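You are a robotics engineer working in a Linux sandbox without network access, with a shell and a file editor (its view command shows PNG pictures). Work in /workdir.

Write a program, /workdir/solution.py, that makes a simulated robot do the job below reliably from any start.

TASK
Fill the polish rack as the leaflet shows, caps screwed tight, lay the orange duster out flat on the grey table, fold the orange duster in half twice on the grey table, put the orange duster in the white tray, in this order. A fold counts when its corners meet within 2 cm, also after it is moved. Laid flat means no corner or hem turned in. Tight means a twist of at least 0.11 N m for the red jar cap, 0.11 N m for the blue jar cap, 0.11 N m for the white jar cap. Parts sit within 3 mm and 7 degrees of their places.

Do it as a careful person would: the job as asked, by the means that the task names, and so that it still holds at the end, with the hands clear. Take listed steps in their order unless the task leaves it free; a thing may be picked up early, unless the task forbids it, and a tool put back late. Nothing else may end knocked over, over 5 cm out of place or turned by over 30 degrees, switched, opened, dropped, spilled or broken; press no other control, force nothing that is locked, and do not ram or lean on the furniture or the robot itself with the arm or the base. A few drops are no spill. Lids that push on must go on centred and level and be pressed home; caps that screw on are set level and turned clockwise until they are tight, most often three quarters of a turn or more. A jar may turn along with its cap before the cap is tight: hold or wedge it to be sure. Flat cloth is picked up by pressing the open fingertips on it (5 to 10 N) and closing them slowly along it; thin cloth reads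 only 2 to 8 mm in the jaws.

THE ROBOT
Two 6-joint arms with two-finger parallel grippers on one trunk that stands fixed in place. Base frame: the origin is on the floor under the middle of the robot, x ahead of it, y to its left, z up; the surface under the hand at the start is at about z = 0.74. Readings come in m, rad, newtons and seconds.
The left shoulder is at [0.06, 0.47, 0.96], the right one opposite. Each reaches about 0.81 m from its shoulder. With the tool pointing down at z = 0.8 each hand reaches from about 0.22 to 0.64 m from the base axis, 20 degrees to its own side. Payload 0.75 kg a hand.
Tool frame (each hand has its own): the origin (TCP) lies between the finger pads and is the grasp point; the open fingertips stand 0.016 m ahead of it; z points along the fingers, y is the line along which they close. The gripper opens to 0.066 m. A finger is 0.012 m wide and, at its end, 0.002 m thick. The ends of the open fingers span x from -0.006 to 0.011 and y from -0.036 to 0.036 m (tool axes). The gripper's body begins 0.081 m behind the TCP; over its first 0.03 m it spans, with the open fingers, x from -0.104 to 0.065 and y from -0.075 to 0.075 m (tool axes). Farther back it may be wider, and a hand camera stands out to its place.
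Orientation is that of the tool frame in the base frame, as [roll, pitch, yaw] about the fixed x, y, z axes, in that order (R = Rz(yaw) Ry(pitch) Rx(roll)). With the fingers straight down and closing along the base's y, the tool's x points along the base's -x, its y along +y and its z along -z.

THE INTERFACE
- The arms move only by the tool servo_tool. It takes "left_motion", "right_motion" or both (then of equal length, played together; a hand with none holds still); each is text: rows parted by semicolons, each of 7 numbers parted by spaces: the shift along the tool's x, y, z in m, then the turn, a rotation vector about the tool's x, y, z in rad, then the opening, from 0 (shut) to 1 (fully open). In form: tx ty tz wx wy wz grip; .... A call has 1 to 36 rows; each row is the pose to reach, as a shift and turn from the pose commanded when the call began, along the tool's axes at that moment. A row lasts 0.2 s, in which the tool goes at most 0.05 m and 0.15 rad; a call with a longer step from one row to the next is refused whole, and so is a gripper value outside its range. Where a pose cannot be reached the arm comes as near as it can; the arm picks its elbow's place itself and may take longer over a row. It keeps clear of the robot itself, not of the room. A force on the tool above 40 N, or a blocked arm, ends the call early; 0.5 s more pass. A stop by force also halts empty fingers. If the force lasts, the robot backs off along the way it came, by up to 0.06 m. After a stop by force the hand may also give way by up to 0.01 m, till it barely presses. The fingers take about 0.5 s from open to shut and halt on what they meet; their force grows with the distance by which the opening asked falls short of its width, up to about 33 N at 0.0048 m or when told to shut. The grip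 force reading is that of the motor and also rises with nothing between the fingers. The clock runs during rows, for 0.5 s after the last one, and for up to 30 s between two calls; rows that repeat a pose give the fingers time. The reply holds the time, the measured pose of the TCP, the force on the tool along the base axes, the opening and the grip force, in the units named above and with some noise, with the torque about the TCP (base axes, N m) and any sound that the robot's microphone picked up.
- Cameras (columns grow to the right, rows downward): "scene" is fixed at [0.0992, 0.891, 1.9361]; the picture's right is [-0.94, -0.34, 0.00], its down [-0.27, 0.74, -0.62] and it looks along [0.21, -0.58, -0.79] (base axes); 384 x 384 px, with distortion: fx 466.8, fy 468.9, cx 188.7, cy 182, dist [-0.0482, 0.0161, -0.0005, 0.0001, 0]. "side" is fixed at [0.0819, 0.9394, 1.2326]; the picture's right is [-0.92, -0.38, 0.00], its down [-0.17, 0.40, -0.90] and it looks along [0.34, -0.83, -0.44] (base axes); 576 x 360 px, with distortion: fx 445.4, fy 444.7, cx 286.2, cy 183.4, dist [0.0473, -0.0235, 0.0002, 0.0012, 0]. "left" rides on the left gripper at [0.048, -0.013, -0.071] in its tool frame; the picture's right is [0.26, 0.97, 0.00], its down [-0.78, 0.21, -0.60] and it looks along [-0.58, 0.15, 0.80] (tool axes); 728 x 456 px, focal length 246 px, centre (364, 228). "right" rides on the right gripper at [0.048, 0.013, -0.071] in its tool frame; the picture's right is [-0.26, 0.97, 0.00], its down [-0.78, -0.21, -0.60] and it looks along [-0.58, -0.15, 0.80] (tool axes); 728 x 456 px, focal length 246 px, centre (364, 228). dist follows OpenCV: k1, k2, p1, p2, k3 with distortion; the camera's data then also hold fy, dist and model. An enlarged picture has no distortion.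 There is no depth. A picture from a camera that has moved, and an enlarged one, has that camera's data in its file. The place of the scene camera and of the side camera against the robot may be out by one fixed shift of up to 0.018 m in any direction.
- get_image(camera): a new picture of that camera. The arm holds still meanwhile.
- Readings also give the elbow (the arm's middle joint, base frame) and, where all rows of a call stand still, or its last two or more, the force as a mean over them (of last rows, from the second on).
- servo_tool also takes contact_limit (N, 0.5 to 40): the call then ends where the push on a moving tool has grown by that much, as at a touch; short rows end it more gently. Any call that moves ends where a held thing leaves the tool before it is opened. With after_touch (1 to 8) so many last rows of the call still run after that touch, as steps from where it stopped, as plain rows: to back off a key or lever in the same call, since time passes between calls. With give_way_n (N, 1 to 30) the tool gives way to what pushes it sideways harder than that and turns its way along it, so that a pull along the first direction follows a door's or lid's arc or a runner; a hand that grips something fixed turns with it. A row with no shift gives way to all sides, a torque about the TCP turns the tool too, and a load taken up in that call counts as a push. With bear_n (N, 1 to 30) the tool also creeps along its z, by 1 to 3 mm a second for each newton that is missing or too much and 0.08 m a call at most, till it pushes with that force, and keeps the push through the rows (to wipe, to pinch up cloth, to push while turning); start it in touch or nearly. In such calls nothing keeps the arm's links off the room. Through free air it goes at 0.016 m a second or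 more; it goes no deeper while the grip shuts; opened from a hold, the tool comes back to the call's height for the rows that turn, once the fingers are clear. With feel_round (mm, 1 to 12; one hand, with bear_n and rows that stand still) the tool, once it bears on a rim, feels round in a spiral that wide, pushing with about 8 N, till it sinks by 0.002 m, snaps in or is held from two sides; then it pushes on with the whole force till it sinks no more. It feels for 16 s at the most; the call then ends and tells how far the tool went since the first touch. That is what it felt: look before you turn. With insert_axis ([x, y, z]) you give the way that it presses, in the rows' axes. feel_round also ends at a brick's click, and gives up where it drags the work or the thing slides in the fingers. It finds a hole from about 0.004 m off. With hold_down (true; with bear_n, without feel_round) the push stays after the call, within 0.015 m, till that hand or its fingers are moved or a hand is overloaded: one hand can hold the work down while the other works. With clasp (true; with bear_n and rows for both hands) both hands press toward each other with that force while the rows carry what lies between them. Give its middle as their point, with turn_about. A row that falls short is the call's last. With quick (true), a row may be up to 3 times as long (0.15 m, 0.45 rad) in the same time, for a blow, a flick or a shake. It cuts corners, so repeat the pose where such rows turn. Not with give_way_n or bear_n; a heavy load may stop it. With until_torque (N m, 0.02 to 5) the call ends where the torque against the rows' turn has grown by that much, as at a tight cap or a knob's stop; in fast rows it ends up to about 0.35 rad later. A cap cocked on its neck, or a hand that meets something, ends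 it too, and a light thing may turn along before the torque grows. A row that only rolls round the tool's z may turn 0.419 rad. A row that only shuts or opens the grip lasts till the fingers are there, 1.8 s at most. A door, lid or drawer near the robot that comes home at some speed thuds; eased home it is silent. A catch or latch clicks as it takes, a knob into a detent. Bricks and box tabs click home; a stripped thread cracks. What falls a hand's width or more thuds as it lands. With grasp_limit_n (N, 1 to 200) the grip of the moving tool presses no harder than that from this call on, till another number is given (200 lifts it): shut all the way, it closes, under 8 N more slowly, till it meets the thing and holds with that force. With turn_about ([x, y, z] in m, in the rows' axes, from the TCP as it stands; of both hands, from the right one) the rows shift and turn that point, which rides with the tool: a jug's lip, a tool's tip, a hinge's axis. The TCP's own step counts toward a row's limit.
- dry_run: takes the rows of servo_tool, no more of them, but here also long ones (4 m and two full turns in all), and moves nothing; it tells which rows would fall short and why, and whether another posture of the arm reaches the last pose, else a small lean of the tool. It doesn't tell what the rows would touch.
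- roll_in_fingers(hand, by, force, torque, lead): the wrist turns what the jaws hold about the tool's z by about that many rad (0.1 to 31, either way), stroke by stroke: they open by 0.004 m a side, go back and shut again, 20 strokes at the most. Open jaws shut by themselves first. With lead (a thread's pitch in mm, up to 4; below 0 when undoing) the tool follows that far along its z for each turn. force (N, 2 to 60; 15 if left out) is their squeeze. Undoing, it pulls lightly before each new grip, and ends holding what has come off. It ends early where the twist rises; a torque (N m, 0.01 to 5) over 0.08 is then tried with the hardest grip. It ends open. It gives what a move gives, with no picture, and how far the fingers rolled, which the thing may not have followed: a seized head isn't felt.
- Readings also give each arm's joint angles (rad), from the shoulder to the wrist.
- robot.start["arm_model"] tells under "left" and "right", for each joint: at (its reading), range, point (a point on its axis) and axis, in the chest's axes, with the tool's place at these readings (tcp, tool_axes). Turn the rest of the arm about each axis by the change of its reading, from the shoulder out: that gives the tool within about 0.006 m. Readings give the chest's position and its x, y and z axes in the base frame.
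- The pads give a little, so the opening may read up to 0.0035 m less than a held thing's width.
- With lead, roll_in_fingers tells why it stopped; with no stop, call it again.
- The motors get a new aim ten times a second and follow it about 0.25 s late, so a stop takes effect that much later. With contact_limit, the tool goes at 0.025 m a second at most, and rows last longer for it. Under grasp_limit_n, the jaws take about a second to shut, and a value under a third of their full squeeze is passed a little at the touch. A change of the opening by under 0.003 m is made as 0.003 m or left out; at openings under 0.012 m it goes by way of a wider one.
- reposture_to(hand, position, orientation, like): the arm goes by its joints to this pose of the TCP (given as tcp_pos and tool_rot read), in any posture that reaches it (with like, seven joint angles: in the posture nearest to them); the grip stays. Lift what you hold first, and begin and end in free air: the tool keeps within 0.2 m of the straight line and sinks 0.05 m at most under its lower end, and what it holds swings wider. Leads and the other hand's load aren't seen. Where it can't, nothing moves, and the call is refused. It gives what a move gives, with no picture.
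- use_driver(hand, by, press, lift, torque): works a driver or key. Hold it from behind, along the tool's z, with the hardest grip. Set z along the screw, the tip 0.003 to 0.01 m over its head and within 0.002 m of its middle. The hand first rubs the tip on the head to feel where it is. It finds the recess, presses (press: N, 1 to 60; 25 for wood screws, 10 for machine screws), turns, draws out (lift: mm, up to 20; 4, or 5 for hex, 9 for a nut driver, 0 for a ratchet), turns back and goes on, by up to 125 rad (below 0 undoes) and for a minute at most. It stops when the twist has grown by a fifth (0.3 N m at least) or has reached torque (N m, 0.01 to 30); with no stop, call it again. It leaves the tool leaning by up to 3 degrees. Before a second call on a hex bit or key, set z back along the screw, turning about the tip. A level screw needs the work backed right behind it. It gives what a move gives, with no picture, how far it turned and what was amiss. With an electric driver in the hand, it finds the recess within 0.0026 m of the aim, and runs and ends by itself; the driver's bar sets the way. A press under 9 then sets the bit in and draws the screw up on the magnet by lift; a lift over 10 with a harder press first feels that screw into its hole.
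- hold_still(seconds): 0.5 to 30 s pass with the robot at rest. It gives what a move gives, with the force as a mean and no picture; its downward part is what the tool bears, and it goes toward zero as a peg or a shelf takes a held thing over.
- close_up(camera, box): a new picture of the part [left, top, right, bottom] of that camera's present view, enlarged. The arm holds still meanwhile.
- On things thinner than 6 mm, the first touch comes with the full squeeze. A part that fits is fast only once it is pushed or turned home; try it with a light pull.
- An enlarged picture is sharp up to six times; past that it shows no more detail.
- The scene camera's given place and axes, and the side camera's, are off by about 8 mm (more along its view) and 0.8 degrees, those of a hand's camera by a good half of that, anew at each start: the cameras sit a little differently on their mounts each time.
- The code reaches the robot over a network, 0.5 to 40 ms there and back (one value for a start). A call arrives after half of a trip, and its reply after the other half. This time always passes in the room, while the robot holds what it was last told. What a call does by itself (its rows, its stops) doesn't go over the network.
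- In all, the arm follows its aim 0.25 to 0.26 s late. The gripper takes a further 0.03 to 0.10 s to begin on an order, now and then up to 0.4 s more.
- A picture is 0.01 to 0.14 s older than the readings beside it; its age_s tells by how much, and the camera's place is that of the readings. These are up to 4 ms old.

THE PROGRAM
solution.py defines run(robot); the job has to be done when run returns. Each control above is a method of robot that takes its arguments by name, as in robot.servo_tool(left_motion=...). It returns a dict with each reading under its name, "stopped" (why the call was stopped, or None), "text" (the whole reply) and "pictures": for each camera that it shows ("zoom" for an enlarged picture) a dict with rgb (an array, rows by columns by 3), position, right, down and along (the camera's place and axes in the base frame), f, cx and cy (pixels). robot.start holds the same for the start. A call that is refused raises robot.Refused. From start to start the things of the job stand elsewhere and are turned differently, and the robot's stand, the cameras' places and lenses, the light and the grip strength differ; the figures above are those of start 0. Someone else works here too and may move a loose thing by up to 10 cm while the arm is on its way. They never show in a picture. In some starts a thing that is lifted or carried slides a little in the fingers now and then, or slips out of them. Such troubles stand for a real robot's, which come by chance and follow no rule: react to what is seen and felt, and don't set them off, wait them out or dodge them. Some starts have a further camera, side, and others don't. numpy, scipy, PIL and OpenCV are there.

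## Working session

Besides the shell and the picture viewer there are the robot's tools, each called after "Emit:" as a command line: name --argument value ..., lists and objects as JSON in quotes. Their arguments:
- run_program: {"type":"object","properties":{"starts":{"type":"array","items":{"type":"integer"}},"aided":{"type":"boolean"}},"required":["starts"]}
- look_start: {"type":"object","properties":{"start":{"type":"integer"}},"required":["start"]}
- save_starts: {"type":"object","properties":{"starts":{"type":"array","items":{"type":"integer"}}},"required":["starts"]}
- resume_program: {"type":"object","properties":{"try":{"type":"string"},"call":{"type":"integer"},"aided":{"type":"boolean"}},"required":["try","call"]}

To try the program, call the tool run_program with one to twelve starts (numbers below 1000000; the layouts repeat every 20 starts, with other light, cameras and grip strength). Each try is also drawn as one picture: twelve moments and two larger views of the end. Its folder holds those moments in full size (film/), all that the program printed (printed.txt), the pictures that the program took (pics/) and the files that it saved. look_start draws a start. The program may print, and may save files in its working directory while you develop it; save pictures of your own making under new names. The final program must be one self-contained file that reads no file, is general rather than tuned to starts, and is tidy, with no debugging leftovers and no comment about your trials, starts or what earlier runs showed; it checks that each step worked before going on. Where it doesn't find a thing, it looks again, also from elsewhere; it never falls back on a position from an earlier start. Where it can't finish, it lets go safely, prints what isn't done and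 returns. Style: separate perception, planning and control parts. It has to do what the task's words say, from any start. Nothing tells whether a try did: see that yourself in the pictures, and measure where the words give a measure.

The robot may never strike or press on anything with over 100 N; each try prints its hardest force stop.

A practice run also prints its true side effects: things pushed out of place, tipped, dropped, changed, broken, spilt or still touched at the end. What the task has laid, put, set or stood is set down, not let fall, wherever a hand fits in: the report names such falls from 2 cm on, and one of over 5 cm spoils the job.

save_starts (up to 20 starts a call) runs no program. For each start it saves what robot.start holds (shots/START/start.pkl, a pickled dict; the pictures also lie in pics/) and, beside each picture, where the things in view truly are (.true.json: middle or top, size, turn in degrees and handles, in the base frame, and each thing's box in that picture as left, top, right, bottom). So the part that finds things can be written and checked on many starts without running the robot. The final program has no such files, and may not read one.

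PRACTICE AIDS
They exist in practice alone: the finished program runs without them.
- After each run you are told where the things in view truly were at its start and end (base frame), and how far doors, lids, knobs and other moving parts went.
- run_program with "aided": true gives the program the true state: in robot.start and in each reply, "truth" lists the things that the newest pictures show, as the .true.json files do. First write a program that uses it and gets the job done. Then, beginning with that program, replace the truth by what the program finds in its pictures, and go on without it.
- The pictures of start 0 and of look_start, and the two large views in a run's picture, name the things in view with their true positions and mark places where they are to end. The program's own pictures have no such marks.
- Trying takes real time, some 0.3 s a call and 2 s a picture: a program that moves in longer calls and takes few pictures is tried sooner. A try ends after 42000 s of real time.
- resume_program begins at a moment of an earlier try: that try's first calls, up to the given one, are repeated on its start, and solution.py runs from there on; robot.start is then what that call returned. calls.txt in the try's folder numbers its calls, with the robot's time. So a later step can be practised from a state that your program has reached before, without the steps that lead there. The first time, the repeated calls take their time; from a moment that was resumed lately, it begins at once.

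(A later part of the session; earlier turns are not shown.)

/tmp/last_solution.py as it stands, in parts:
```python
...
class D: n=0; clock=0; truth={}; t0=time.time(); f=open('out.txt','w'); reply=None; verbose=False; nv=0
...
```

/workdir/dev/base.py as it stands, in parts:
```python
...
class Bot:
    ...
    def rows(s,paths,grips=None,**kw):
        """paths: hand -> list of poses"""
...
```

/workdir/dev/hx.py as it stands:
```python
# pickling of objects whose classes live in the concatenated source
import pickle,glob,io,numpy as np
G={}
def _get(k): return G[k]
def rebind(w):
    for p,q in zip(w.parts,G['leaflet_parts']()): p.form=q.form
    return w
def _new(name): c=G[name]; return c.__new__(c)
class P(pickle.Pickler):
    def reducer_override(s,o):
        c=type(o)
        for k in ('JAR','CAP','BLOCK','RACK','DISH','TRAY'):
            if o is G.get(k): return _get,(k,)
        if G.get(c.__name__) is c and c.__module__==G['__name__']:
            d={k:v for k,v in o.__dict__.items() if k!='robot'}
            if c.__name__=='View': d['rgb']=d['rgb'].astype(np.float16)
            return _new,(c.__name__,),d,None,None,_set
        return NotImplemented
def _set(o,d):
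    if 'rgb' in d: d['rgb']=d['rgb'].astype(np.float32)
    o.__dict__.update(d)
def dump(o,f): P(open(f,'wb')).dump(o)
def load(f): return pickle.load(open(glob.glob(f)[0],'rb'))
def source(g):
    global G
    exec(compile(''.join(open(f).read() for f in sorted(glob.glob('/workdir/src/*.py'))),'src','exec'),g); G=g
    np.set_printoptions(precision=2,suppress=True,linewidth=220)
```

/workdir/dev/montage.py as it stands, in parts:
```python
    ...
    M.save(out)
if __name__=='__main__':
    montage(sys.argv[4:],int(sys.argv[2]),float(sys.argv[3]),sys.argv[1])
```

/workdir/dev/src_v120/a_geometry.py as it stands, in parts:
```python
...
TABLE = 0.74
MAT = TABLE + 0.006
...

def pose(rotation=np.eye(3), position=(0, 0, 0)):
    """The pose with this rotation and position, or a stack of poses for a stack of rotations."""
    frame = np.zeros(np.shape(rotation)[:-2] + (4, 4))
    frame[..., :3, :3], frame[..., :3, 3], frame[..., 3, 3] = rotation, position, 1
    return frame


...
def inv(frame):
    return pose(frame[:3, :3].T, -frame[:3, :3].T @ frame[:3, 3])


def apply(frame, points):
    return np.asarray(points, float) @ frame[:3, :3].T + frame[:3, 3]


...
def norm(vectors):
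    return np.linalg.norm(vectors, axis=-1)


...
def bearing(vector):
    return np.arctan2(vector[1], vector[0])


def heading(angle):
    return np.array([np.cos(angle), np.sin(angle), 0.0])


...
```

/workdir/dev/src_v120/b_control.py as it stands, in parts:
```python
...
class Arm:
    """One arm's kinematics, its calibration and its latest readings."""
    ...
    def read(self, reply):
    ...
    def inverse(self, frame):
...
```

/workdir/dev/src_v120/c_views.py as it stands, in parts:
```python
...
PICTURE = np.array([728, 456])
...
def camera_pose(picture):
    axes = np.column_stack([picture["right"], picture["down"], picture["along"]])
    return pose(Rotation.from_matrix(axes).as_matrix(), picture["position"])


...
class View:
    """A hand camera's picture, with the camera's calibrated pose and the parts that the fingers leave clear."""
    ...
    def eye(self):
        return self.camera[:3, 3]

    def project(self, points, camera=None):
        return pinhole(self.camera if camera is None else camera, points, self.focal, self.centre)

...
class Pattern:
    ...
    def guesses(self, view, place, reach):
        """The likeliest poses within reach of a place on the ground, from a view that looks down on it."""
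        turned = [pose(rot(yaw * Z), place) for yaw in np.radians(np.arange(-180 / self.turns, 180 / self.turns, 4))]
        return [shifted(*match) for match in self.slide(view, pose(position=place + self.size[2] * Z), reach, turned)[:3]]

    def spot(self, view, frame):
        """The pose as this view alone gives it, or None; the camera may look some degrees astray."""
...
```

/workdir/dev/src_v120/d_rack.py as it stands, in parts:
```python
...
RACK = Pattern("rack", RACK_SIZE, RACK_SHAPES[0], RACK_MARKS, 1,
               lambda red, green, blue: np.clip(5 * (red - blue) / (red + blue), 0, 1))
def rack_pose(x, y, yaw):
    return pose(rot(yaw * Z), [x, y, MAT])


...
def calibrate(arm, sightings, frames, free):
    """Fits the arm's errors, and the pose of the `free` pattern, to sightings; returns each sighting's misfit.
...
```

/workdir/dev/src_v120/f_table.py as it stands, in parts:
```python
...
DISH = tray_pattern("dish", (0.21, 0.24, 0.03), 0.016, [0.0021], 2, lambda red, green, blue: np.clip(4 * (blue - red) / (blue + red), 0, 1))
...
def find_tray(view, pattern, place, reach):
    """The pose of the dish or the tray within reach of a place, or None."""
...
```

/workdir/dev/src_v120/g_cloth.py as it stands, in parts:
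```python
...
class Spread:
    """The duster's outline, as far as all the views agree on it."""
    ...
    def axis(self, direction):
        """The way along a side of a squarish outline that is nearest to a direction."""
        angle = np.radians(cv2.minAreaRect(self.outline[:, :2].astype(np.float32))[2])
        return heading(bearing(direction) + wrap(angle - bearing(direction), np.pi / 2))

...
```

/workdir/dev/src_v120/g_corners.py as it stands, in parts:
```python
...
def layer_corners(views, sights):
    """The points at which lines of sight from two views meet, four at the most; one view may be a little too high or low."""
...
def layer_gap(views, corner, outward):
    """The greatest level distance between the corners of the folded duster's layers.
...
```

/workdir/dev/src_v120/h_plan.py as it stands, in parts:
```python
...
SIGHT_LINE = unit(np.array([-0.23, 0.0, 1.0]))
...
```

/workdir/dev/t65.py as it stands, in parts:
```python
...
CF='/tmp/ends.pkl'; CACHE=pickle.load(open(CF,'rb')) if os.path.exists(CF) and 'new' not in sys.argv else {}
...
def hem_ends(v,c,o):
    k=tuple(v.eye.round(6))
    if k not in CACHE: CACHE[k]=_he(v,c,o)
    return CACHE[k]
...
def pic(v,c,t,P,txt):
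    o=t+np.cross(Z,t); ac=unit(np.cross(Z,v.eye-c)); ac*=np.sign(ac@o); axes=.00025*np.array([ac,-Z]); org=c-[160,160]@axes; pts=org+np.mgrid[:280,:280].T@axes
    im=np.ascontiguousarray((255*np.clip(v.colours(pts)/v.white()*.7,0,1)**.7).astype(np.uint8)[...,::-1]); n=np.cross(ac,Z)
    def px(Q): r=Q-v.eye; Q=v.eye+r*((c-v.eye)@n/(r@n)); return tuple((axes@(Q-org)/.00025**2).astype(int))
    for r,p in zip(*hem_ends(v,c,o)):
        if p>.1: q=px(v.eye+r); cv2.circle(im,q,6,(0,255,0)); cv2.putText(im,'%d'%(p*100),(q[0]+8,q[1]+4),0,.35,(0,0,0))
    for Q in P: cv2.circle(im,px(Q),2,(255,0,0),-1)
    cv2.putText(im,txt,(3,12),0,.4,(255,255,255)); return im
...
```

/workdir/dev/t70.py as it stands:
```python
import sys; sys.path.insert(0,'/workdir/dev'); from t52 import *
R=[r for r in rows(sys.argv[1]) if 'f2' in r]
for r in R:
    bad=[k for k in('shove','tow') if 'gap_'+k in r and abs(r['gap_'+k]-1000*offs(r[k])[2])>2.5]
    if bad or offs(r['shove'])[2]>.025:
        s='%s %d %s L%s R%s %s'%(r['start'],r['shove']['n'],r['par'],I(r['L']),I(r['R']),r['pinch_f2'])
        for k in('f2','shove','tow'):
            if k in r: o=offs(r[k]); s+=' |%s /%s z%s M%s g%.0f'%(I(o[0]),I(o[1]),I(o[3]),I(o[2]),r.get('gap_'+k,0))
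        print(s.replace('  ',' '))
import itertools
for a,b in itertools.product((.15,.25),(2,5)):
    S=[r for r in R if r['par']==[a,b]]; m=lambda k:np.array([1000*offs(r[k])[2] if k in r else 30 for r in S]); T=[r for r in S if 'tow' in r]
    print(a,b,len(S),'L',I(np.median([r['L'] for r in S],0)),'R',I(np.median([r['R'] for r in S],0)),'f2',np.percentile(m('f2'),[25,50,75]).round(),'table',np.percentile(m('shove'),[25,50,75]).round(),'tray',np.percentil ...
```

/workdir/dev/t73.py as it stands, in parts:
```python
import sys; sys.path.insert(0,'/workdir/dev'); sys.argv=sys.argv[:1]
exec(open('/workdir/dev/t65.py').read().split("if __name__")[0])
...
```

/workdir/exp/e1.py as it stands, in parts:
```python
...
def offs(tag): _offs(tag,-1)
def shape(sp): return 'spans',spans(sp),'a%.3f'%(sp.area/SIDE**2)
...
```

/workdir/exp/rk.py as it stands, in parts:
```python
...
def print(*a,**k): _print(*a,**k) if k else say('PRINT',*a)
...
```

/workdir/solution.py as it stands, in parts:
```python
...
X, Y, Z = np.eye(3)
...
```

```bash
cd /workdir && ls shots | head -30 | tr '\n' ' ' && cat > dev/t80.py <<'E'
"""re-creates calibration, surveys and gate views of a final-build try from its pics: t80.py RUNDIR..."""
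import sys,glob,json,pickle,os; sys.path.insert(0,'/workdir/dev')
import hx; hx.source(globals())
from PIL import Image
S0=pickle.load(open(glob.glob('/workdir/shots/*/start.pkl')[0],'rb'))
def picture(f):
    p=json.load(open(f[:-4]+'.json')); p['rgb']=np.array(Image.open(f).convert('RGB')); return p
def view(f,arm):
    p=picture(f); arm.reported=camera_pose(p)@inv(arm.mount); arm.joints=arm.inverse(arm.reported); return View(p,arm)
def main(d):
    F=sorted([f for f in glob.glob(d+'/pics/*.png') if '/000_' not in f],key=lambda f:int(os.path.basename(f).split('_')[0])); kind=[f[:-4].split('_')[-1] for f in F]
    L,R=Arm('left',S0),Arm('right',S0); A={'left':L,'right':R}
    g=RACK.guesses(view(F[0],L),[0.5,.35,MAT],.28)[0]; r=RACK.spot(view(F[1],L),g); frames={RACK:rack_pose(*r[:2,3],bearing(r[:3,0]))}
    k1=kind.index('right')
    def sight(arm,fs,pat,free,S):
        m=[9]
        for f in fs:
            v=view(f,arm); fr=pat.spot(v,frames[pat])
            if fr is not None: S.append((v,pat,v.project(apply(fr,pat.marks)))); m=calibrate(arm,S,frames,free)
        return len(S),np.sort(m)[-2:].round(1)
    a=sight(L,F[2:12],RACK,RACK,[]); S=[]; b=sight(R,F[12:k1],RACK,None,S)
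    k2=kind.index('zoom',k1); v=view(F[k2-1],R); ray=v.camera[:3,:3]@inv(R.mount)[:3,:3]@SIGHT_LINE; frames[DISH]=find_tray(v,DISH,v.eye+ray*(TABLE-v.eye[2])/ray[2],.15)
    k3=k2
    while k3<k2+7 and picture(F[k3])['position'][1]<frames[DISH][1,3]+.22: k3+=1
    c=sight(R,F[k2:k3],DISH,DISH,S); print(d,a,b,c,flush=True)
    k4=kind.index('right',k3); os.makedirs(d+'/v',exist_ok=True); n=lambda k:int(os.path.basename(F[k]).split('_')[0])
    for k in range(k4,len(F)-1):
        if kind[k]=='zoom'==kind[k+1]:
            j=k-1
            while n(j)-n(j-1)<=4 and k-j<2: j-=1
            vs=[view(F[i],A[kind[i]]) for i in range(j,k)]; st=Spread(vs,TABLE+.012); tray=n(k)-n(max([i for i in range(k) if kind[i]=='zoom']))<45
            if tray: st=Spread(vs,TABLE+.016)
            t=st.axis(heading(np.pi/2-.1)); o=t+np.cross(Z,t); corner=st.outline[np.argmax(st.outline@o)]-.004*o-.002*Z
            V=[min((view(F[i],arm) for arm in(L,R)),key=lambda v:norm(v.project(corner+.008*Z)-PICTURE/2)) for i in(k,k+1)]
            hx.dump((list(zip((20,110),V)),None,corner,t,'tow' if tray else 'shove'),d+'/v/%04di.ins'%n(k))
    pickle.dump((L.errors,R.errors),open(d+'/errors.pkl','wb'))
if __name__=='__main__':
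    for d in sys.argv[1:]:
        try: main(d)
        except Exception as e: print(d,'FAILED',repr(e))
E
(python dev/t80.py runs/120_start62[0-5] & python dev/t80.py runs/120_start62[6-9] runs/120_start63*; wait) 2>&1 | tail -20
```

```text
0 1 10 11 12 13 14 15 16 17 18 19 2 3 4 5 6 7 8 9 runs/120_start626 (10, array([0.4, 0.7])) (10, array([0.3, 0.4])) (17, array([0.5, 0.6]))
runs/120_start620 (10, array([0.2, 0.6])) (10, array([0.2, 0.3])) (17, array([0.5, 0.6]))
runs/120_start627 (10, array([0.3, 0.5])) (9, array([0.4, 0.9])) (16, array([ 1.1, 10.2]))
runs/120_start621 (10, array([0.7, 2.7])) (10, array([0.2, 0.3])) (17, array([0.7, 0.8]))
runs/120_start628 (10, array([0.5, 0.6])) (10, array([0.2, 0.2])) (17, array([0.5, 0.8]))
runs/120_start622 (10, array([0.3, 0.8])) (10, array([0.2, 0.2])) (17, array([0.6, 0.9]))
runs/120_start629 (10, array([0.4, 0.7])) (10, array([0.3, 0.4])) (17, array([0.5, 0.8]))
runs/120_start623 (10, array([0.3, 0.7])) (7, array([0.3, 0.4])) (14, array([1. , 1.3]))
runs/120_start630 (10, array([0.2, 0.3])) (8, array([0.3, 0.3])) (15, array([0.6, 0.6]))
runs/120_start624 (10, array([0.2, 0.2])) (10, array([0.2, 0.5])) (17, array([0.7, 0.9]))
runs/120_start631 (10, array([0.4, 0.4])) (8, array([0.3, 1. ])) (15, array([0.4, 1.1]))
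runs/120_start625 (10, array([0.6, 0.6])) (10, array([0.3, 0.3])) (17, array([0.5, 0.5]))
```

```bash
cd /workdir && cat > dev/t81.py <<'E'
import sys; sys.path.insert(0,'/workdir/dev'); ARG=sys.argv[1:]; sys.argv=sys.argv[:1]
exec(open('/workdir/dev/t65.py').read().split("if __name__")[0])
ims=[]; line=''
for f in sorted(glob.glob('/workdir/runs/%s/v/*.ins'%ARG[0])):
    V,C,c,t,stage=hx.load(f); V=dict(V); o=t+np.cross(Z,t); vs=[V[20],V[110]]; S=[hem_ends(v,c,o) for v in vs]; P=layer_corners(vs,S); g=1000*layer_gap(vs,c,o); n=len(P)
    P=P[np.argsort(P[:,2])]; d=1000*(P-P[:1])[1:]; J=lambda x:','.join('%d'%round(v) for v in x); name=f[23:26]+':'+f[-9:-5]
    s=' g%.1f n%d(%s) o%s s%s z%s'%(g,n,''.join(str((l>.6).sum()) for _,l in S),J(d@np.cross(Z,t)),J(d@t),J(d[:,2]))
    print(('\n'+name if stage=='shove' else ' |')+s,end='')
    if len(ARG)>1 and eval(ARG[1]): ims+=[pic(V[20],c,t,P,'%s %.0f n%d'%(name,g,n)),pic(V[110],c,t,P,stage)]
pickle.dump(CACHE,open(CF,'wb')); print()
if ims:
    print(len(ims)//2); ims=ims[:24]
    while len(ims)%6: ims.append(ims[0]*0)
    cv2.imwrite('/workdir/view/m.png',np.vstack([np.hstack(ims[i:i+6]) for i in range(0,len(ims),6)]))
E
python dev/t81.py '120_*' 'g>999'
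```

```text
620:0615 g38.0 n3(55) o6,-12 s7,-2 z10,20
620:0750 ginf n2(32) o-6 s-25 z19
620:0915 g16.3 n4(45) o5,9,-7 s6,8,4 z6,16,21 | g17.2 n3(44) o5,-12 s1,0 z10,15
621:0596 g20.6 n3(43) o4,-14 s-2,-12 z8,19
621:0715 ginf n3(33) o4,-14 s1,-9 z6,15
621:0920 ginf n2(43) o-14 s-13 z26
621:1048 g26.2 n4(44) o4,8,-14 s-14,-2,-16 z2,5,20
621:1299 g37.1 n4(36) o4,5,-11 s-2,-3,-34 z7,10,28
621:1430 g32.9 n4(53) o9,14,0 s5,5,-1 z7,15,18
621:1565 g15.4 n3(35) o5,-10 s5,4 z11,25 | g22.9 n4(45) o6,7,-14 s2,3,11 z5,12,25
621:1842 g21.1 n3(43) o6,-10 s1,-12 z6,15
621:1984 g18.7 n4(34) o-1,-1,-16 s17,18,9 z0,7,24 | g30.2 n4(33) o-3,6,-24 s12,7,2 z5,15,24
621:2215 g23.2 n4(33) o4,13,-8 s23,16,11 z3,11,21
621:2329 g19.2 n4(34) o1,4,-11 s-1,2,-6 z4,17,20 | ginf n3(33) o-9,3 s-11,1 z14,16
621:2501 g21.5 n3(53) o6,-10 s-3,-17 z7,24
621:2678 g30.7 n3(44) o5,-3 s-1,-27 z8,19
621:2776 ginf n3(33) o13,-7 s9,-5 z12,22
621:2981 g21.2 n3(43) o-1,-21 s1,-4 z11,13
621:3098 g20.4 n3(34) o8,-12 s1,1 z7,14
621:3252 g21.3 n3(34) o5,-10 s5,-10 z7,18
621:3448 g19.6 n4(54) o1,8,-10 s5,0,-8 z0,11,23 | g19.9 n4(44) o5,11,-9 s6,-3,-7 z6,14,25
622:0688 g17.4 n3(43) o5,-9 s7,0 z7,19 | ginf n3(33) o6,-12 s2,-1 z8,19
622:0846 g17.1 n3(43) o3,-10 s9,-1 z11,21 | g20.8 n4(44) o5,7,-13 s6,4,-2 z9,14,20
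622:0993 g16.1 n4(44) o7,12,-4 s9,6,4 z8,13,24 | g18.6 n4(44) o-6,5,-14 s7,4,5 z1,11,19
623:0575 g34.9 n3(63) o2,-9 s7,-12 z8,30
623:0719 g19.9 n4(44) o-1,5,-11 s-9,0,-12 z2,14,18
623:0931 g22.6 n3(34) o6,-9 s-6,-19 z14,18
623:1040 g18.9 n3(34) o4,-13 s3,-6 z10,17 | g18.5 n4(33) o1,6,-5 s-1,1,-14 z3,10,15
624:0701 ginf n3(33) o3,-14 s-4,-13 z6,19
624:0858 ginf n3(23) o17,4 s-14,-15 z2,26
624:1029 g15.7 n4(44) o4,8,-7 s5,1,-2 z9,13,25 | g20.6 n3(43) o4,-11 s-3,-7 z7,24
624:1246 g17.7 n4(43) o9,15,1 s-3,-8,-16 z1,8,22 | g23.5 n3(42) o10,-5 s-5,-21 z6,12
624:1408 g23.0 n4(54) o2,-7,-9 s-1,4,-11 z3,12,24
624:1558 g24.6 n4(34) o20,21,9 s-9,-1,-22 z3,11,27
624:1712 ginf n3(33) o0,-12 s2,-6 z12,18
624:2141 g17.0 n4(34) o3,9,-7 s3,5,-1 z5,17,24 | g19.5 n4(43) o6,11,-8 s-5,-12,-9 z7,17,24
624:2509 g18.7 n4(34) o4,10,-8 s14,7,2 z2,14,28 | g20.7 n4(35) o-1,3,-17 s0,-3,-8 z4,9,20
624:2699 g17.8 n3(34) o9,-6 s7,-3 z13,24 | g20.7 n4(44) o6,12,-4 s2,-4,-17 z5,13,22
624:2866 g15.0 n4(44) o5,5,-8 s3,1,-3 z6,20,23 | g15.7 n4(43) o8,8,-6 s-8,-13,-10 z2,18,19
625:0588 g15.5 n4(33) o3,6,-4 s-2,3,-9 z5,12,20 | g17.6 n4(43) o11,16,8 s-3,-3,-16 z3,16,19
626:0731 g19.1 n3(43) o3,-9 s8,-6 z8,26 | g24.4 n3(43) o5,-6 s2,-17 z8,25
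626:0991 g15.1 n3(34) o0,-13 s1,-7 z10,14 | g14.5 n4(44) o6,6,-8 s3,5,3 z6,15,18
627:0588 g17.0 n4(43) o12,11,5 s-6,1,-12 z7,8,24 | g20.6 n3(43) o2,-13 s-12,-12 z4,15
627:0784 g19.0 n4(35) o4,8,-8 s15,14,4 z3,16,21 | g16.9 n4(44) o6,10,-5 s4,5,-4 z7,17,22
628:0604 g16.7 n4(45) o9,11,-3 s5,0,-6 z10,15,26 | g20.3 n4(44) o10,13,-2 s0,-12,-16 z11,15,25
628:0836 g17.6 n4(44) o3,9,-9 s4,-4,-7 z6,13,18 | g19.9 n4(35) o5,10,-10 s-1,-6,-3 z6,14,18
628:1009 g21.5 n4(43) o11,12,-6 s6,7,-5 z9,13,21
628:1205 g17.4 n3(34) o2,-14 s-4,-10 z9,12 | g18.6 n4(44) o2,1,-17 s-2,0,1 z6,10,13
629:0598 g17.4 n3(43) o7,-2 s4,-10 z7,24
629:0719 g16.2 n3(44) o6,-10 s-3,-7 z6,17 | g14.6 n4(33) o0,6,-9 s0,-3,-4 z4,9,17
630:0848 g17.1 n4(44) o10,12,-4 s4,3,-4 z6,9,20
630:1053 g19.6 n4(44) o11,13,-6 s9,9,7 z9,21,24
630:1195 g17.1 n4(34) o6,14,-1 s12,8,1 z3,19,24 | g19.9 n4(44) o6,15,-1 s4,-6,-15 z6,16,20
630:1363 g21.8 n4(44) o-2,8,-13 s11,13,8 z1,11,27 | g24.1 n4(44) o1,12,-12 s4,1,0 z5,13,27
630:1680 g21.7 n4(44) o4,9,-12 s12,14,8 z3,13,19
630:1859 g19.4 n4(44) o6,14,0 s6,6,-8 z7,13,23
630:2025 g27.6 n4(54) o22,13,11 s-16,10,-6 z3,16,25
630:2141 g17.8 n3(24) o6,-10 s9,1 z15,20
630:2311 g18.2 n3(34) o-4,-14 s16,2 z2,13
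630:2451 g19.4 n3(34) o8,-9 s0,-8 z8,16 | g21.1 n3(44) o7,-12 s8,-1 z15,21
630:2620 g16.1 n3(34) o-5,-14 s13,3 z1,18 | g15.9 n3(43) o4,-12 s-6,-9 z1,13
631:0633 g15.8 n3(44) o3,-12 s-5,-10 z11,23 | g28.8 n3(43) o5,-9 s-13,-24 z10,20
631:0926 ginf n3(33) o-1,-13 s-4,-7 z14,17
631:1026 ginf n3(33) o5,-9 s-2,-24 z8,16
631:1233 g18.6 n4(34) o-1,6,-12 s12,0,-3 z5,16,23 | g20.3 n4(44) o1,8,-12 s6,-7,-9 z7,18,22
631:1390 g16.2 n3(43) o3,-9 s9,0 z8,20 | g19.5 n3(43) o5,-10 s2,-4 z8,20
631:1563 ginf n3(33) o3,-11 s-3,-13 z5,13
631:1674 g14.9 n4(44) o0,8,-5 s7,2,-5 z6,14,21 | g17.8 n4(44) o3,11,-7 s1,-3,-5 z6,14,21
12
```

```bash
cd /workdir && python dev/t70.py 116 | tail -4 | cut -c1-260; cat exp/r3.py
```

```text
0.15 2 23 L   9   5   2 R   8   4   4 f2 [17. 18. 19.] table [17. 17. 19.] tray [18. 19. 22.] pass 0.39 tray offs   6  10  -7 /   3   0  -2
0.15 5 11 L   8   5   6 R   8   5   4 f2 [16. 17. 21.] table [16. 17. 20.] tray [17. 17. 19.] pass 0.55 tray offs   6  10  -6 /   2  -3  -9
0.25 2 17 L   8   8   5 R   9   5   2 f2 [17. 20. 28.] table [17. 20. 26.] tray [18. 20. 29.] pass 0.24 tray offs   9  12  -5 /   2   0  -3
0.25 5 21 L   9   7   5 R   8   6   5 f2 [17. 18. 21.] table [16. 18. 23.] tray [18. 21. 30.] pass 0.43 tray offs   8  12  -6 /   2  -1  -6
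# whole job; the cloth sequence again and again with random settings until the soft cap, then put_back
exec(open('/workdir/exp/lg.py').read())
SOFT=globals().get('SOFT',120); MINUTES=SOFT+30
def again(w):
    global RIDGE_SKEW,ASIDE
    rng=np.random.default_rng(start_no())
    for attempt in range(40):
        late=lambda:time.time()-D.t0>60*SOFT
        RIDGE_SKEW=rng.choice([.15,.25]); ASIDE=rng.choice([.002,.005])
        note('par',[RIDGE_SKEW,ASIDE*1000]); hold=w.spread_out(attempt>0); say('par',np.round(D.rec['par'],3).tolist())
        try:
            stack=w.bring_beside_tray(w.fold_twice(w.fold_once(hold)))
            if w.corner_gap(stack,.35)>.0215 and not late(): raise Setback('table gate')
            w.corner_gap(w.put_away(stack),.45); say('DONE',offs()); flush('done')
            if time.time()-D.t0>60*(SOFT-12): return True
        except Setback as e: say('FAIL',D.stage,e); flush(e); w.let_go()
DusterWork.fold_and_put_away=again
_pb=DusterWork.put_back
def put_back(w):
    global MINUTES
    MINUTES+=30; D.stage='back'; _pb(w); say('BACK',offs())
DusterWork.put_back=put_back
def main(robot):
    begin(robot)
    try: job(robot)
    except Cap: say('cap')
```

View /workdir/view/m.png

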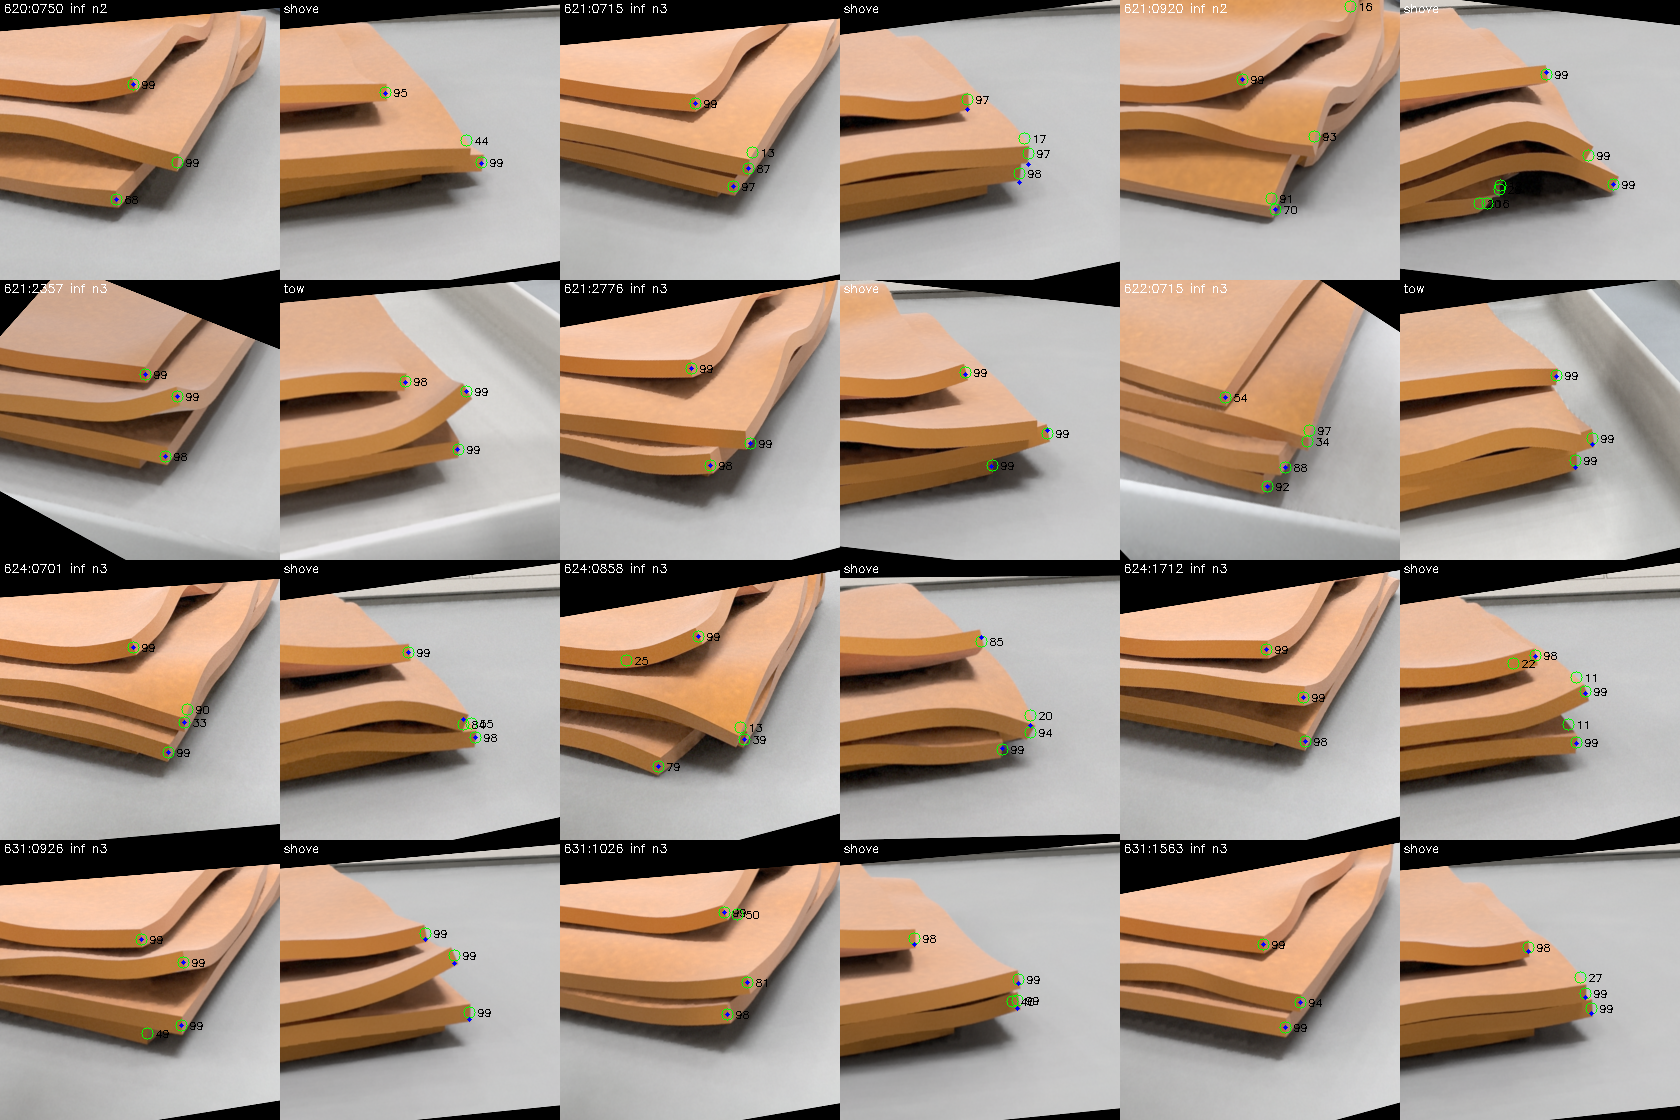

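```bash
cd /workdir && cat exp/r2.py | cut -c1-400; grep -n "TWIST\|SLANT" runs/114_start560/solution.py | cut -c1-260 | head; cat > dev/t82.py <<'E'
import sys; sys.path.insert(0,'/workdir/dev'); from t52 import *
np.set_printoptions(precision=1,suppress=True,linewidth=200)
R=[r for r in rows('114') if 'L' in r]
P=np.array([r['par'] for r in R]); Y=1000*np.array([[*r['L'][:2],*r['R'][:2]] for r in R]); print(len(R))
for k in range(P.shape[1]):
    for v in np.unique(P[:,k]): m=P[:,k]==v; print(k,v,m.sum(),np.median(Y[m],0),Y[m].std(0))
for run in('114','116'):
    R=[r for r in rows(run) if 'tow' in r and 'shove' in r]
    for k in('f2','shove','tow'):
        O=1000*np.array([[*offs(r[k])[0],*offs(r[k])[1]] for r in R]); d=np.c_[O[:,1]-O[:,2],O[:,4]-O[:,5],O[:,0]-O[:,2],O[:,3]-O[:,5]]
        print(run,k,len(R),np.median(O,0),'34,24',np.median(d,0),1.48*np.median(abs(d-np.median(d,0)),0))
    Rr=1000*np.array([r['R'][:2] for r in R]); print('corr',np.corrcoef(Rr.T,d.T)[:2,2:].round(2).tolist())
E
python dev/t82.py
```

```text
# no rack; the cloth sequence again and again with random settings
exec(open('/workdir/exp/lg.py').read())
MINUTES=globals().get('MINUTES',100)
RackWork.fill=lambda w:None
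_tow=DusterWork.tow
def tow(w,stack):
    D.stage='shove'; inspect_dev(w,stack,TABLE,[(p,.35) for p in(-20,20,70,110)])
    _tow(w,stack)
DusterWork.tow=tow
def again(w):
    global SKEWS,TWIST,SLANT,BIAS,WIDTH1
    rng=np.random.default_rng(start_no())
    for attempt in range(40):
        SKEWS=(rng.choice([0,0,.1]),)*2; TWIST=rng.choice([0,.12,.3]); SLANT=rng.choice([0,0,.1]); BIAS=rng.choice([-.001,.002]); WIDTH1=rng.choice([.038,.046])
        note('par',[SKEWS[0],TWIST,SLANT,BIAS*1000,WIDTH1*1000]); hold=w.spread_out(attempt>0); say('par',np.round(D.rec['par'],3).tolist())
        try:
            strip=w.fold_once(hold); C=C4()[D.order]; L,R=C[1]-C[0],C[2]-C[3]
            if not(.005<L[1]<.014 and .003<R[1]<.015 and -.004<L[0]<.015 and R[0]<.015): raise Setback('skip f2')
            stack=w.fold_twice(strip)
            if true_max()>22: raise Setback('skip staging')
            w.put_away(stack); stack=Spread(D.views,TABLE+.016); inspect_dev(w,stack,TABLE+.004,[(p,.45) for p in(-20,20,110,140)]); say('DONE',offs()); flush('done')
        except Setback as e: say('FAIL',D.stage,e); flush(e); w.let_go()
DusterWork.fold_and_put_away=again
DusterWork.put_back=lambda w:None
def main(robot):
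    begin(robot)
    try: job(robot)
    except Cap: say('cap')
0grep: runs/114_start560/solution.py: No such file or directory
Traceback (most recent call last):
  File "/workdir/dev/t82.py", line 5, in <module>
    for k in range(P.shape[1]):
                   ~~~~~~~^^^
IndexError: tuple index out of range
```

```bash
cd /workdir && ls runs | tail -30 | tr '\n' ' '; ls runs | wc -l; ls runs/114_start561 runs/116_start600; find . -name rec.txt | head -40 | tr '\n' ' '; grep -n "TWIST\|SLANT" -r dev/src_v115 | cut -c1-300; df -h . | tail -1
```

```text
114_start577 114_start579 115_start432 116_start600 116_start603 116_start604 116_start606 116_start608 116_start609 116_start611 116_start613 116_start614 116_start617 116_start618 116_start619 117_start608 118_start608 119_start608 120_start620 120_start621 120_start622 120_start623 120_start624 120_start625 120_start626 120_start627 120_start628 120_start629 120_start630 120_start631 235
runs/114_start561:
v

runs/116_start600:
calls.txt
ck_flat1093.pkl
ck_flat1221.pkl
ck_flat1391.pkl
ck_flat1556.pkl
ck_flat1659.pkl
ck_flat464.pkl
ck_flat633.pkl
ck_flat816.pkl
ck_part110.pkl
ck_part138.pkl
ck_part169.pkl
ck_part218.pkl
ck_part266.pkl
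ck_part320.pkl
ck_part347.pkl
ck_part74.pkl
ck_sp1151.pkl
ck_sp1308.pkl
ck_sp1474.pkl
ck_sp1571.pkl
ck_sp401.pkl
ck_sp560.pkl
ck_sp718.pkl
ck_sp901.pkl
film.png
moves.txt
out.txt
printed.txt
rec.txt
solution.py
v
./runs/116_start604/rec.txt ./runs/116_start614/rec.txt ./runs/116_start611/rec.txt ./runs/116_start619/rec.txt ./runs/111_start556/rec.txt ./runs/111_start552/rec.txt ./runs/116_start609/rec.txt ./runs/111_start550/rec.txt ./runs/111_start543/rec.txt ./runs/116_start606/rec.txt ./runs/111_start554/rec.txt ./runs/116_start613/rec.txt ./runs/111_start557/rec.txt ./runs/116_start608/rec.txt ./runs/116_start617/rec.txt ./runs/111_start540/rec.txt ./runs/116_start603/rec.txt ./runs/116_start618/rec.txt ./runs/116_start600/rec.txt ./runs/111_start545/rec.txt ./runs/111_start548/rec.txt dev/src_v115/k_rack_job.py:5:TIGHT_TWIST = 0.11
dev/src_v115/k_rack_job.py:200:            if np.mean(sorted(twists)[-2:]) > TIGHT_TWIST + 0.08:
dev/src_v115/k_rack_job.py:202:        return np.median(twists) > TIGHT_TWIST + 0.02
/dev/vda        252G   32G   50G  39% /
```

```bash
cd /workdir && grep -n "TWIST\|SLANT" runs/115_start432/solution.py runs/113*/solution.py 2>/dev/null | grep -v TIGHT | cut -c1-300; cat > dev/t82.py <<'E'
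import sys; sys.path.insert(0,'/workdir/dev'); from t52 import *
np.set_printoptions(precision=1,suppress=True,linewidth=200)
for run in sys.argv[1:]:
    R=[r for r in rows(run) if 'shove' in r]
    for k in('f2','shove','tow'):
        Q=[r for r in R if k in r]; O=1000*np.array([[*offs(r[k])[0],*offs(r[k])[1]] for r in Q]); d=np.c_[O[:,1]-O[:,2],O[:,4]-O[:,5],O[:,0]-O[:,2],O[:,3]-O[:,5]]
        print(run,k,len(Q),np.median(O,0),'34,24',np.median(d,0),1.48*np.median(abs(d-np.median(d,0)),0))
        Rr=1000*np.array([[*r['R'][:2],*r['L'][:2]] for r in Q]); print('   corr RxRyLxLy',np.corrcoef(Rr.T,d.T)[:4,4:].round(1).tolist())
        import collections; c=collections.Counter()
        for r in Q:
            C=np.array(r[k]['C']); D=np.linalg.norm((C[:,None]-C)[...,:2],axis=-1)
            if D.max()>.019: c[tuple(int(x)+1 for x in np.unravel_index(D.argmax(),D.shape))]+=1
        print('   worst pair',dict(c))
    print('R,L',np.median(Rr,0),Rr.std(0))
E
python dev/t82.py 116; python dev/t52.py 116 | cut -c1-150 | head -40
```

```text
116 f2 72 [ 7.1  9.8 -6.6  8.6  7.6  2.8] 34,24 [16.1  4.8 13.3  5.9] [2.8 3.1 3.  5.7]
   corr RxRyLxLy [[-0.1, 0.7, 0.1, 0.4], [-0.3, 0.5, 0.2, 0.1], [0.3, -0.1, 0.0, 0.1], [-0.1, 0.4, 0.2, 0.1]]
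   worst pair {(2, 4): 10, (3, 4): 10, (1, 3): 7, (1, 2): 2, (2, 3): 2}
116 shove 72 [ 6.7 10.4 -5.4  8.5  7.   1.6] 34,24 [15.9  5.1 12.4  6.7] [2.1 3.3 2.7 5.8]
   corr RxRyLxLy [[-0.2, 0.7, 0.1, 0.4], [-0.4, 0.5, 0.1, 0.1], [0.4, -0.1, 0.0, 0.1], [-0.2, 0.4, 0.2, 0.1]]
   worst pair {(2, 4): 6, (3, 4): 11, (1, 2): 2, (1, 3): 6, (2, 3): 2}
116 tow 61 [ 6.7 11.3 -5.6  2.1 -0.7 -5.7] 34,24 [17.2  3.8 12.8  5.6] [2.6 7.1 3.2 7.5]
   corr RxRyLxLy [[-0.5, 0.6, -0.4, 0.2], [-0.8, 0.3, -0.4, 0.1], [0.1, -0.0, 0.0, -0.0], [-0.5, 0.3, -0.3, 0.1]]
   worst pair {(3, 4): 17, (2, 4): 6, (1, 3): 3, (1, 4): 2}
R,L [7.9 4.9 8.9 6.2] [3.8 3.6 6.2 4.8]
600 464 0.15 2 sh -4 n271 [4.1, 3.9] L 8  2  2 R 5  1  5 | 2  6 -10 / 8  7  2 M 17 | 5  8 -12 / 2  3  6 M 20 done
600 633 0.25 2 sh 0 n269 [3.9, 6.2] L 12  7 -1 R 5  4  9 | 6  8 -9 / 13 13  9 M 17 | 7  9 -11 / 6  5  8 M 21 done
600 816 0.25 5 sh -3 n262 [4.4, 4.6] L 5 14  3 R 19 14  0 | 13 13  3 / 6  6 -9 M 17 | 14 16  9 / 1  1 -14 M 17 done
600 1093 0.25 5 sh -1 n271 [5.1, 3.9] L 10 10  0 R 11  7  7 | 9 12 -13 / 11  5 -33 M 49 table gate
600 1221 0.15 5 sh -4 n271 [4.4, 6.2] L 13  2  1 R 5  4  4 | 3 11 -6 / 13 14 11 M 18 | 4 12 -5 / 5  4  3 M 16 done
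600 1391 0.25 5 sh -2 n268 [4.4, 4.6] L 12  7  1 R 12  6  5 | 6 10 -6 / 12  9 -1 M 19 | 9 13 -2 / 2  0 -10 M 18 done
600 1556 0.25 2 sh 2 n268 [5.3, 4.4] L-10 24  3 R 24 26  0 first fold is 
600 1659 0.15 2 sh -3 n268 [3.9, 3.9] L 14  3 -2 R 5  4  5 | 3  8 -6 / 13 15 14 M 17 | 5 13 -5 / 1 -5  0 M 18 done
603 566 0.15 2 sh -3 n262 [4.4, 4.1] L 8  6  5 R 9  5  0 | 6  8 -8 / 9 11  6 M 17 | 7 11 -6 / 3  5  1 M 17 done
603 788 0.15 2 sh 8 n269 [3.7, 4.1] L 7 10  2 R 6  5 10 | 8 13  0 / 8  4  0 M 14 | 10 14 -3 / 3  1 -7 M 18 done
603 1028 0.15 2 sh 7 n264 [4.4, 4.1] L 15  8  0 R 10  4  1 | 8  9 -11 / 17 16 11 M 20 | 8 10 -12 / 8 10 14 M 22 done
603 1232 0.25 2 sh 3 n270 [7.8, 4.4] L 12  8  5 R 14  7  1 | 8 11 -5 / 12 11 -3 M 21 | 10 17  6 / 4 -2 -21 M 25 done
603 1557 0.15 2 sh -7 n270 [4.1, 4.1] L 5  2  6 R 8  4  2 | 1  7 -12 / 5  6  3 M 19 | 4 13 -2 / 2 -5 -17 M 19 done
604 698 0.15 2 sh 0 n268 [4.2, 4.3] L 2 11  4 R 12  8  8 | 11 11 -6 / 2  2 -7 M 19 | 12 13 -5 / 0 -8 -16 M 23 done
604 1028 0.15 2 sh -1 n271 [4.5, 4.5] L 12  4  0 R 10  8  0 | 4  4 -10 / 13 19 14 M 19 | 5  8 -8 / 5  8  5 M 17 done
604 1379 0.25 2 sh 1 n269 [6.1, 4.3] L 6  9  7 R 7  8  6 | 8  9 -15 / 5  1 -16 M 32 table gate
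604 1561 0.25 2 sh 2 n269 [4.0, 7.6] L 9  8  6 R 6  3  4 | 8 12 -6 / 10  8  5 M 18 | 7 12 -7 / 1 -3 -3 M 19 done
604 1732 0.25 5 sh -3 n267 [5.0, 4.3] L 10  8  5 R 5  7  7 | 9 10 -6 / 9  9  4 M 17 | 10 12 -4 / 2  4  1 M 16 done
606 495 0.25 5 sh 0 n267 [4.6, 4.3] L 17  4  0 R 4  4 15 | 5  8 -10 / 15 15 12 M 18 | 7  9 -8 / 6  9  6 M 18 done
606 686 0.15 5 sh 0 n273 [6.2, 6.4] L 37 19 17 R 4  7 11 | 17 22  3 / 31 25 24 M 36 | 4  9 -8 / 3 -2 -6 M 17 done
606 961 0.25 2 sh -1 n270 [6.2, 4.2] L 16  4 -3 R 7  4  2 | 2  3 -20 / 17 15  0 M 28 table gate
606 1263 0.15 2 sh 0 n264 [4.3, 4.5] L 10  5  6 R 13  3  0 | 4  6 -10 / 9 10  1 M 18 | 6  9 -5 / 3  5 -8 M 19 done
606 1409 0.25 2 sh 4 n265 [4.5, 6.0] L 8 19  1 R 17 15 -1 | 19 13 -29 / 7 20  5 M 48 table gate
606 1532 0.15 2 sh 2 n269 [4.2, 4.2] L 7  8  4 R 6  4  6 | 7 11 -5 / 8  6  3 M 16 | 6 10 -9 / 1 -3 -1 M 19 done
606 1760 0.15 2 sh 7 n265 [4.8, 4.3] L 6  8  5 R 8  5 -1 | 8 10 -3 / 6  8 -1 M 16 | 9 12 -2 / -1  3 -6 M 17 done
608 536 0.15 5 sh 0 n268 [6.7, 4.3] L 23 20  9 R 10  6 -3 | 18 21  9 / 24 24 15 M 32 | 6 11 -2 / 1 -3 -14 M 17 done
608 726 0.15 5 sh 4 n267 [4.1, 5.2] L 6  7  5 R 10  7  2 | 7  8 -7 / 6  4  1 M 15 | 6  9 -5 / 2  0 -9 M 16 done
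608 923 0.25 2 sh -7 n267 [4.1, 4.3] L 4  6 18 R 8  4  6 | 8 11 -7 / 8  3 -5 M 20 | 9 11 -8 / 2  2 -1 M 20 done
608 1117 0.25 2 sh 4 n266 [4.6, 4.6] L 5 19  0 R 20 23  2 | 17 17  1 / 7  4 -24 M 35 table gate
608 1347 0.25 5 sh -2 n268 [4.1, 4.1] L -1  5 22 R 6  7  5 | 9 12 -3 / 6  6  3 M 15 | 10 13 -5 / -2 -3  0 M 18 done
608 1545 0.25 5 sh -3 n263 [4.6, 4.6] L 11  9  7 R 13  2  0 | 8 10 -8 / 11 17  8 M 20 | 8 13 -2 / 4  9 -6 M 21 done
608 1725 0.15 2 sh 1 n266 [4.1, 4.1] L 10  7  4 R 6  6  6 | 7  9 -6 / 9  1 -2 M 16 | 8 10 -3 / 2  0 -13 M 18 done
609 505 0.25 5 sh 1 n269 [6.3, 4.7] L 26 18  8 R 8  5 -1 | 18 19  2 / 27 27 25 M 33 table gate
609 659 0.25 2 sh 1 n266 [4.5, 4.7] L 6  8  4 R 10  5 10 | 8 12 -4 / 5  8  3 M 17 | 9 13 -5 / -1 -1 -3 M 18 done
609 925 0.25 5 sh 0 n272 [4.3, 5.0] L 4  5  5 R 3  7 11 | 5  7 -8 / 4  4  5 M 15 | 9 11 -6 /-18 -18 -11 M 21 done
609 1231 0.15 2 sh 0 n267 [4.3, 4.5] L 5  2 15 R 7  3  4 | 2  5 -18 / 7 12  8 M 23 table gate
609 1627 0.25 5 sh 4 n263 [5.0, 4.7] L 8  7  5 R 7  6  1 | 7  6 -10 / 7  3  7 M 17 | 7  4 -14 / 1  7 13 M 24 done
611 681 0.25 5 sh 0 n267 [2.8, 4.4] left hand has 
611 713 0.15 5 sh 10 n262 [4.2, 4.4] L 5  8  6 R 9  6  5 | 8 10 -3 / 4  1 -4 M 14 | 8 12  1 / -1 -2 -11 M 14 done
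611 1231 0.15 2 sh 3 n273 [7.6, 4.2] L 1 10  4 R 13 10 10 | 11 15  7 / 1  2 -7 M 15 | 14 19 11 /-16 -15 -22 M 24 done
```

```bash
cd /workdir && diff <(head -n 2485 runs/116_start600/solution.py) solution.py | cut -c1-200 | head -60; cat > dev/t83.py <<'E'
import sys; sys.path.insert(0,'/workdir/dev'); from t52 import *
import itertools
for s,g in itertools.groupby([r for r in rows(sys.argv[1]) if 'shove' in r],lambda r:r['start']):
    g=list(g); f=lambda r:offs(r['shove'])
    print(s,'Rx',I([r['R'][0] for r in g]),'|Lx',I([r['L'][0] for r in g]),'|s34',I([f(r)[1][1]-f(r)[1][2] for r in g]),g[0]['pose_f1'],g[0]['pose_f2'],[e[:2] for e in g[0]['end_f1']])
E
python dev/t83.py 116 | tr -s ' '
```

```text
1197c1197,1200
<     """The greatest level distance between the corners of the folded duster's layers; infinite unless three of them show."""
---
>     """The greatest level distance between the corners of the folded duster's layers.
> 
>     It is infinite unless all four corners show, three of them in both views. What only one view shows counts with a margin.
>     """
1199,1200c1202,1203
<     corners = layer_corners(views, sights)
<     if len(corners) < 3:
---
>     corners, clear = layer_corners(views, sights), [rays[likelihoods > 0.6] for rays, likelihoods in sights]
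>     if len(corners) < 3 or max(map(len, [corners, *clear])) < 4:
1202c1205
<     groups = [corners] + [rays[likelihoods > 0.6] for rays, likelihoods in sights]
---
>     groups = [corners] + [rays * (1 if len(corners) == 4 else 1.1) for rays in clear]
1546c1549
< RIDGE_WIDTH, RIDGE_SKEW = 0.046, 0.2
---
> RIDGE_WIDTH, RIDGE_SKEW = 0.046, 0.17
1549d1551
< BIAS, ASIDE = -0.001, 0.002
1614c1616
<     end = at_height(corner + (END_INSET + ASIDE) * np.cross(Z, onward) - 0.048 * onward, TABLE + 0.022)
---
>     end = at_height(corner + (END_INSET + 0.004) * np.cross(Z, onward) - 0.048 * onward, TABLE + 0.022)
2272c2274
<         tips = {arm: at_height(corners.mean(axis=0) + BIAS * away - 0.105 * arm.sense * leftward, TABLE) for arm in self.arms}
---
>         tips = {arm: at_height(corners.mean(axis=0) - 0.001 * away - 0.105 * arm.sense * leftward, TABLE) for arm in self.arms}
2480,2485d2481
< 
< import sys,time,os; sys.path.insert(0,'/workdir/dev')
< import hx; hx.G=globals()
< np.set_printoptions(precision=1,suppress=True,linewidth=220)
< class D: n=0; clock=0; truth={}; t0=time.time(); f=open('out.txt','w'); reply=None; verbose=False; nv=0
< def say(*a): print('[%d %.0fs/%.0f]'%(D.n,D.clock,time.time()-D.t0),*a,file=D.f,flush=True)
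600 Rx 5 5 19 11 5 12 5 |Lx 8 12 5 10 13 12 14 |s34 6 5 14 37 4 11 2 ['y-98 l12>-100', 'y83 l13>71'] ['y1 l8>87'] [['y-90 l38>-18', [347, 138, 20]], ['y90 l38>19', [348, -67, 16]]]
603 Rx 9 6 10 14 8 |Lx 8 7 15 12 5 |s34 5 6 5 14 4 ['y-92 l12>-97', 'y88 l12>77'] ['y-0 l8>86'] [['y-90 l43>-17', [350, 81, 19]], ['y90 l43>17', [347, -123, 19]]]
604 Rx 12 10 7 6 5 |Lx 2 12 6 9 10 |s34 9 5 15 3 5 ['y-88 l12>-92', 'y-88 l12>78'] ['y-0 l8>84'] [['y-90 l38>-19', [349, 33, 21]], ['y-90 l20>24', [348, -168, 19]]]
606 Rx 4 4 7 13 17 6 8 |Lx 17 37 16 10 8 7 6 |s34 4 2 14 7 17 4 9 ['y-89 l12>-98', 'y92 l13>72'] ['y0 l8>88'] [['y-90 l39>-19', [355, 96, 20]], ['y90 l38>18', [353, -109, 17]]]
608 Rx 10 10 8 20 6 13 6 |Lx 23 6 4 5 -1 11 10 |s34 7 3 8 30 3 10 4 ['y-90 l12>-92', 'y90 l13>78'] ['y-1 l7>86'] [['y-90 l39>-19', [350, 140, 21]], ['y90 l38>19', [349, -59, 19]]]
609 Rx 8 10 3 7 7 |Lx 26 6 4 5 8 |s34 2 5 0 3 -3 ['y-90 l12>-99', 'y90 l13>72'] ['y-1 l8>83'] [['y-90 l38>-19', [351, 90, 20]], ['y90 l38>19', [348, -109, 16]]]
611 Rx 9 13 9 |Lx 5 1 14 |s34 6 7 4 ['y-88 l12>-91', 'y93 l13>79'] ['y-1 l8>85'] [['y-91 l44>-22', [348, 90, 19]], ['y91 l44>23', [345, -115, 17]]]
613 Rx 7 4 7 7 15 6 8 |Lx 12 2 9 8 9 7 5 |s34 5 4 6 8 14 4 7 ['y-88 l12>-93', 'y92 l13>78'] ['y0 l8>85'] [['y-90 l38>-19', [348, 84, 19]], ['y90 l38>18', [347, -118, 16]]]
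614 Rx 9 7 8 10 14 6 |Lx 4 9 -13 7 10 9 |s34 6 3 4 7 14 3 ['y-96 l24>-106', 'y84 l13>68'] ['y0 l8>83'] [['y-90 l45>-23', [350, 42, 21]], ['y90 l16>55', [351, -155, 18]]]
617 Rx 12 6 15 24 4 12 10 |Lx 11 11 15 2 10 9 8 |s34 9 3 12 27 4 5 3 ['y-94 l18>-104', 'y85 l13>67'] ['y-1 l8>82'] [['y-90 l38>-19', [349, 37, 21]], ['y90 l15>56', [347, -164, 15]]]
618 Rx 6 8 4 7 7 16 |Lx 7 7 11 10 6 15 |s34 4 5 2 8 3 5 ['y-91 l12>-94', 'y89 l13>77'] ['y1 l8>85'] [['y-90 l19>-42', [351, 103, 18]], ['y90 l44>22', [350, -97, 16]]]
619 Rx 5 11 8 6 8 22 10 |Lx 5 28 12 7 18 3 24 |s34 3 3 7 3 1 17 5 ['y-95 l12>-98', 'y86 l13>73'] ['y2 l8>88'] [['y-90 l19>-44', [349, 154, 20]], ['y90 l44>22', [350, -46, 15]]]
```

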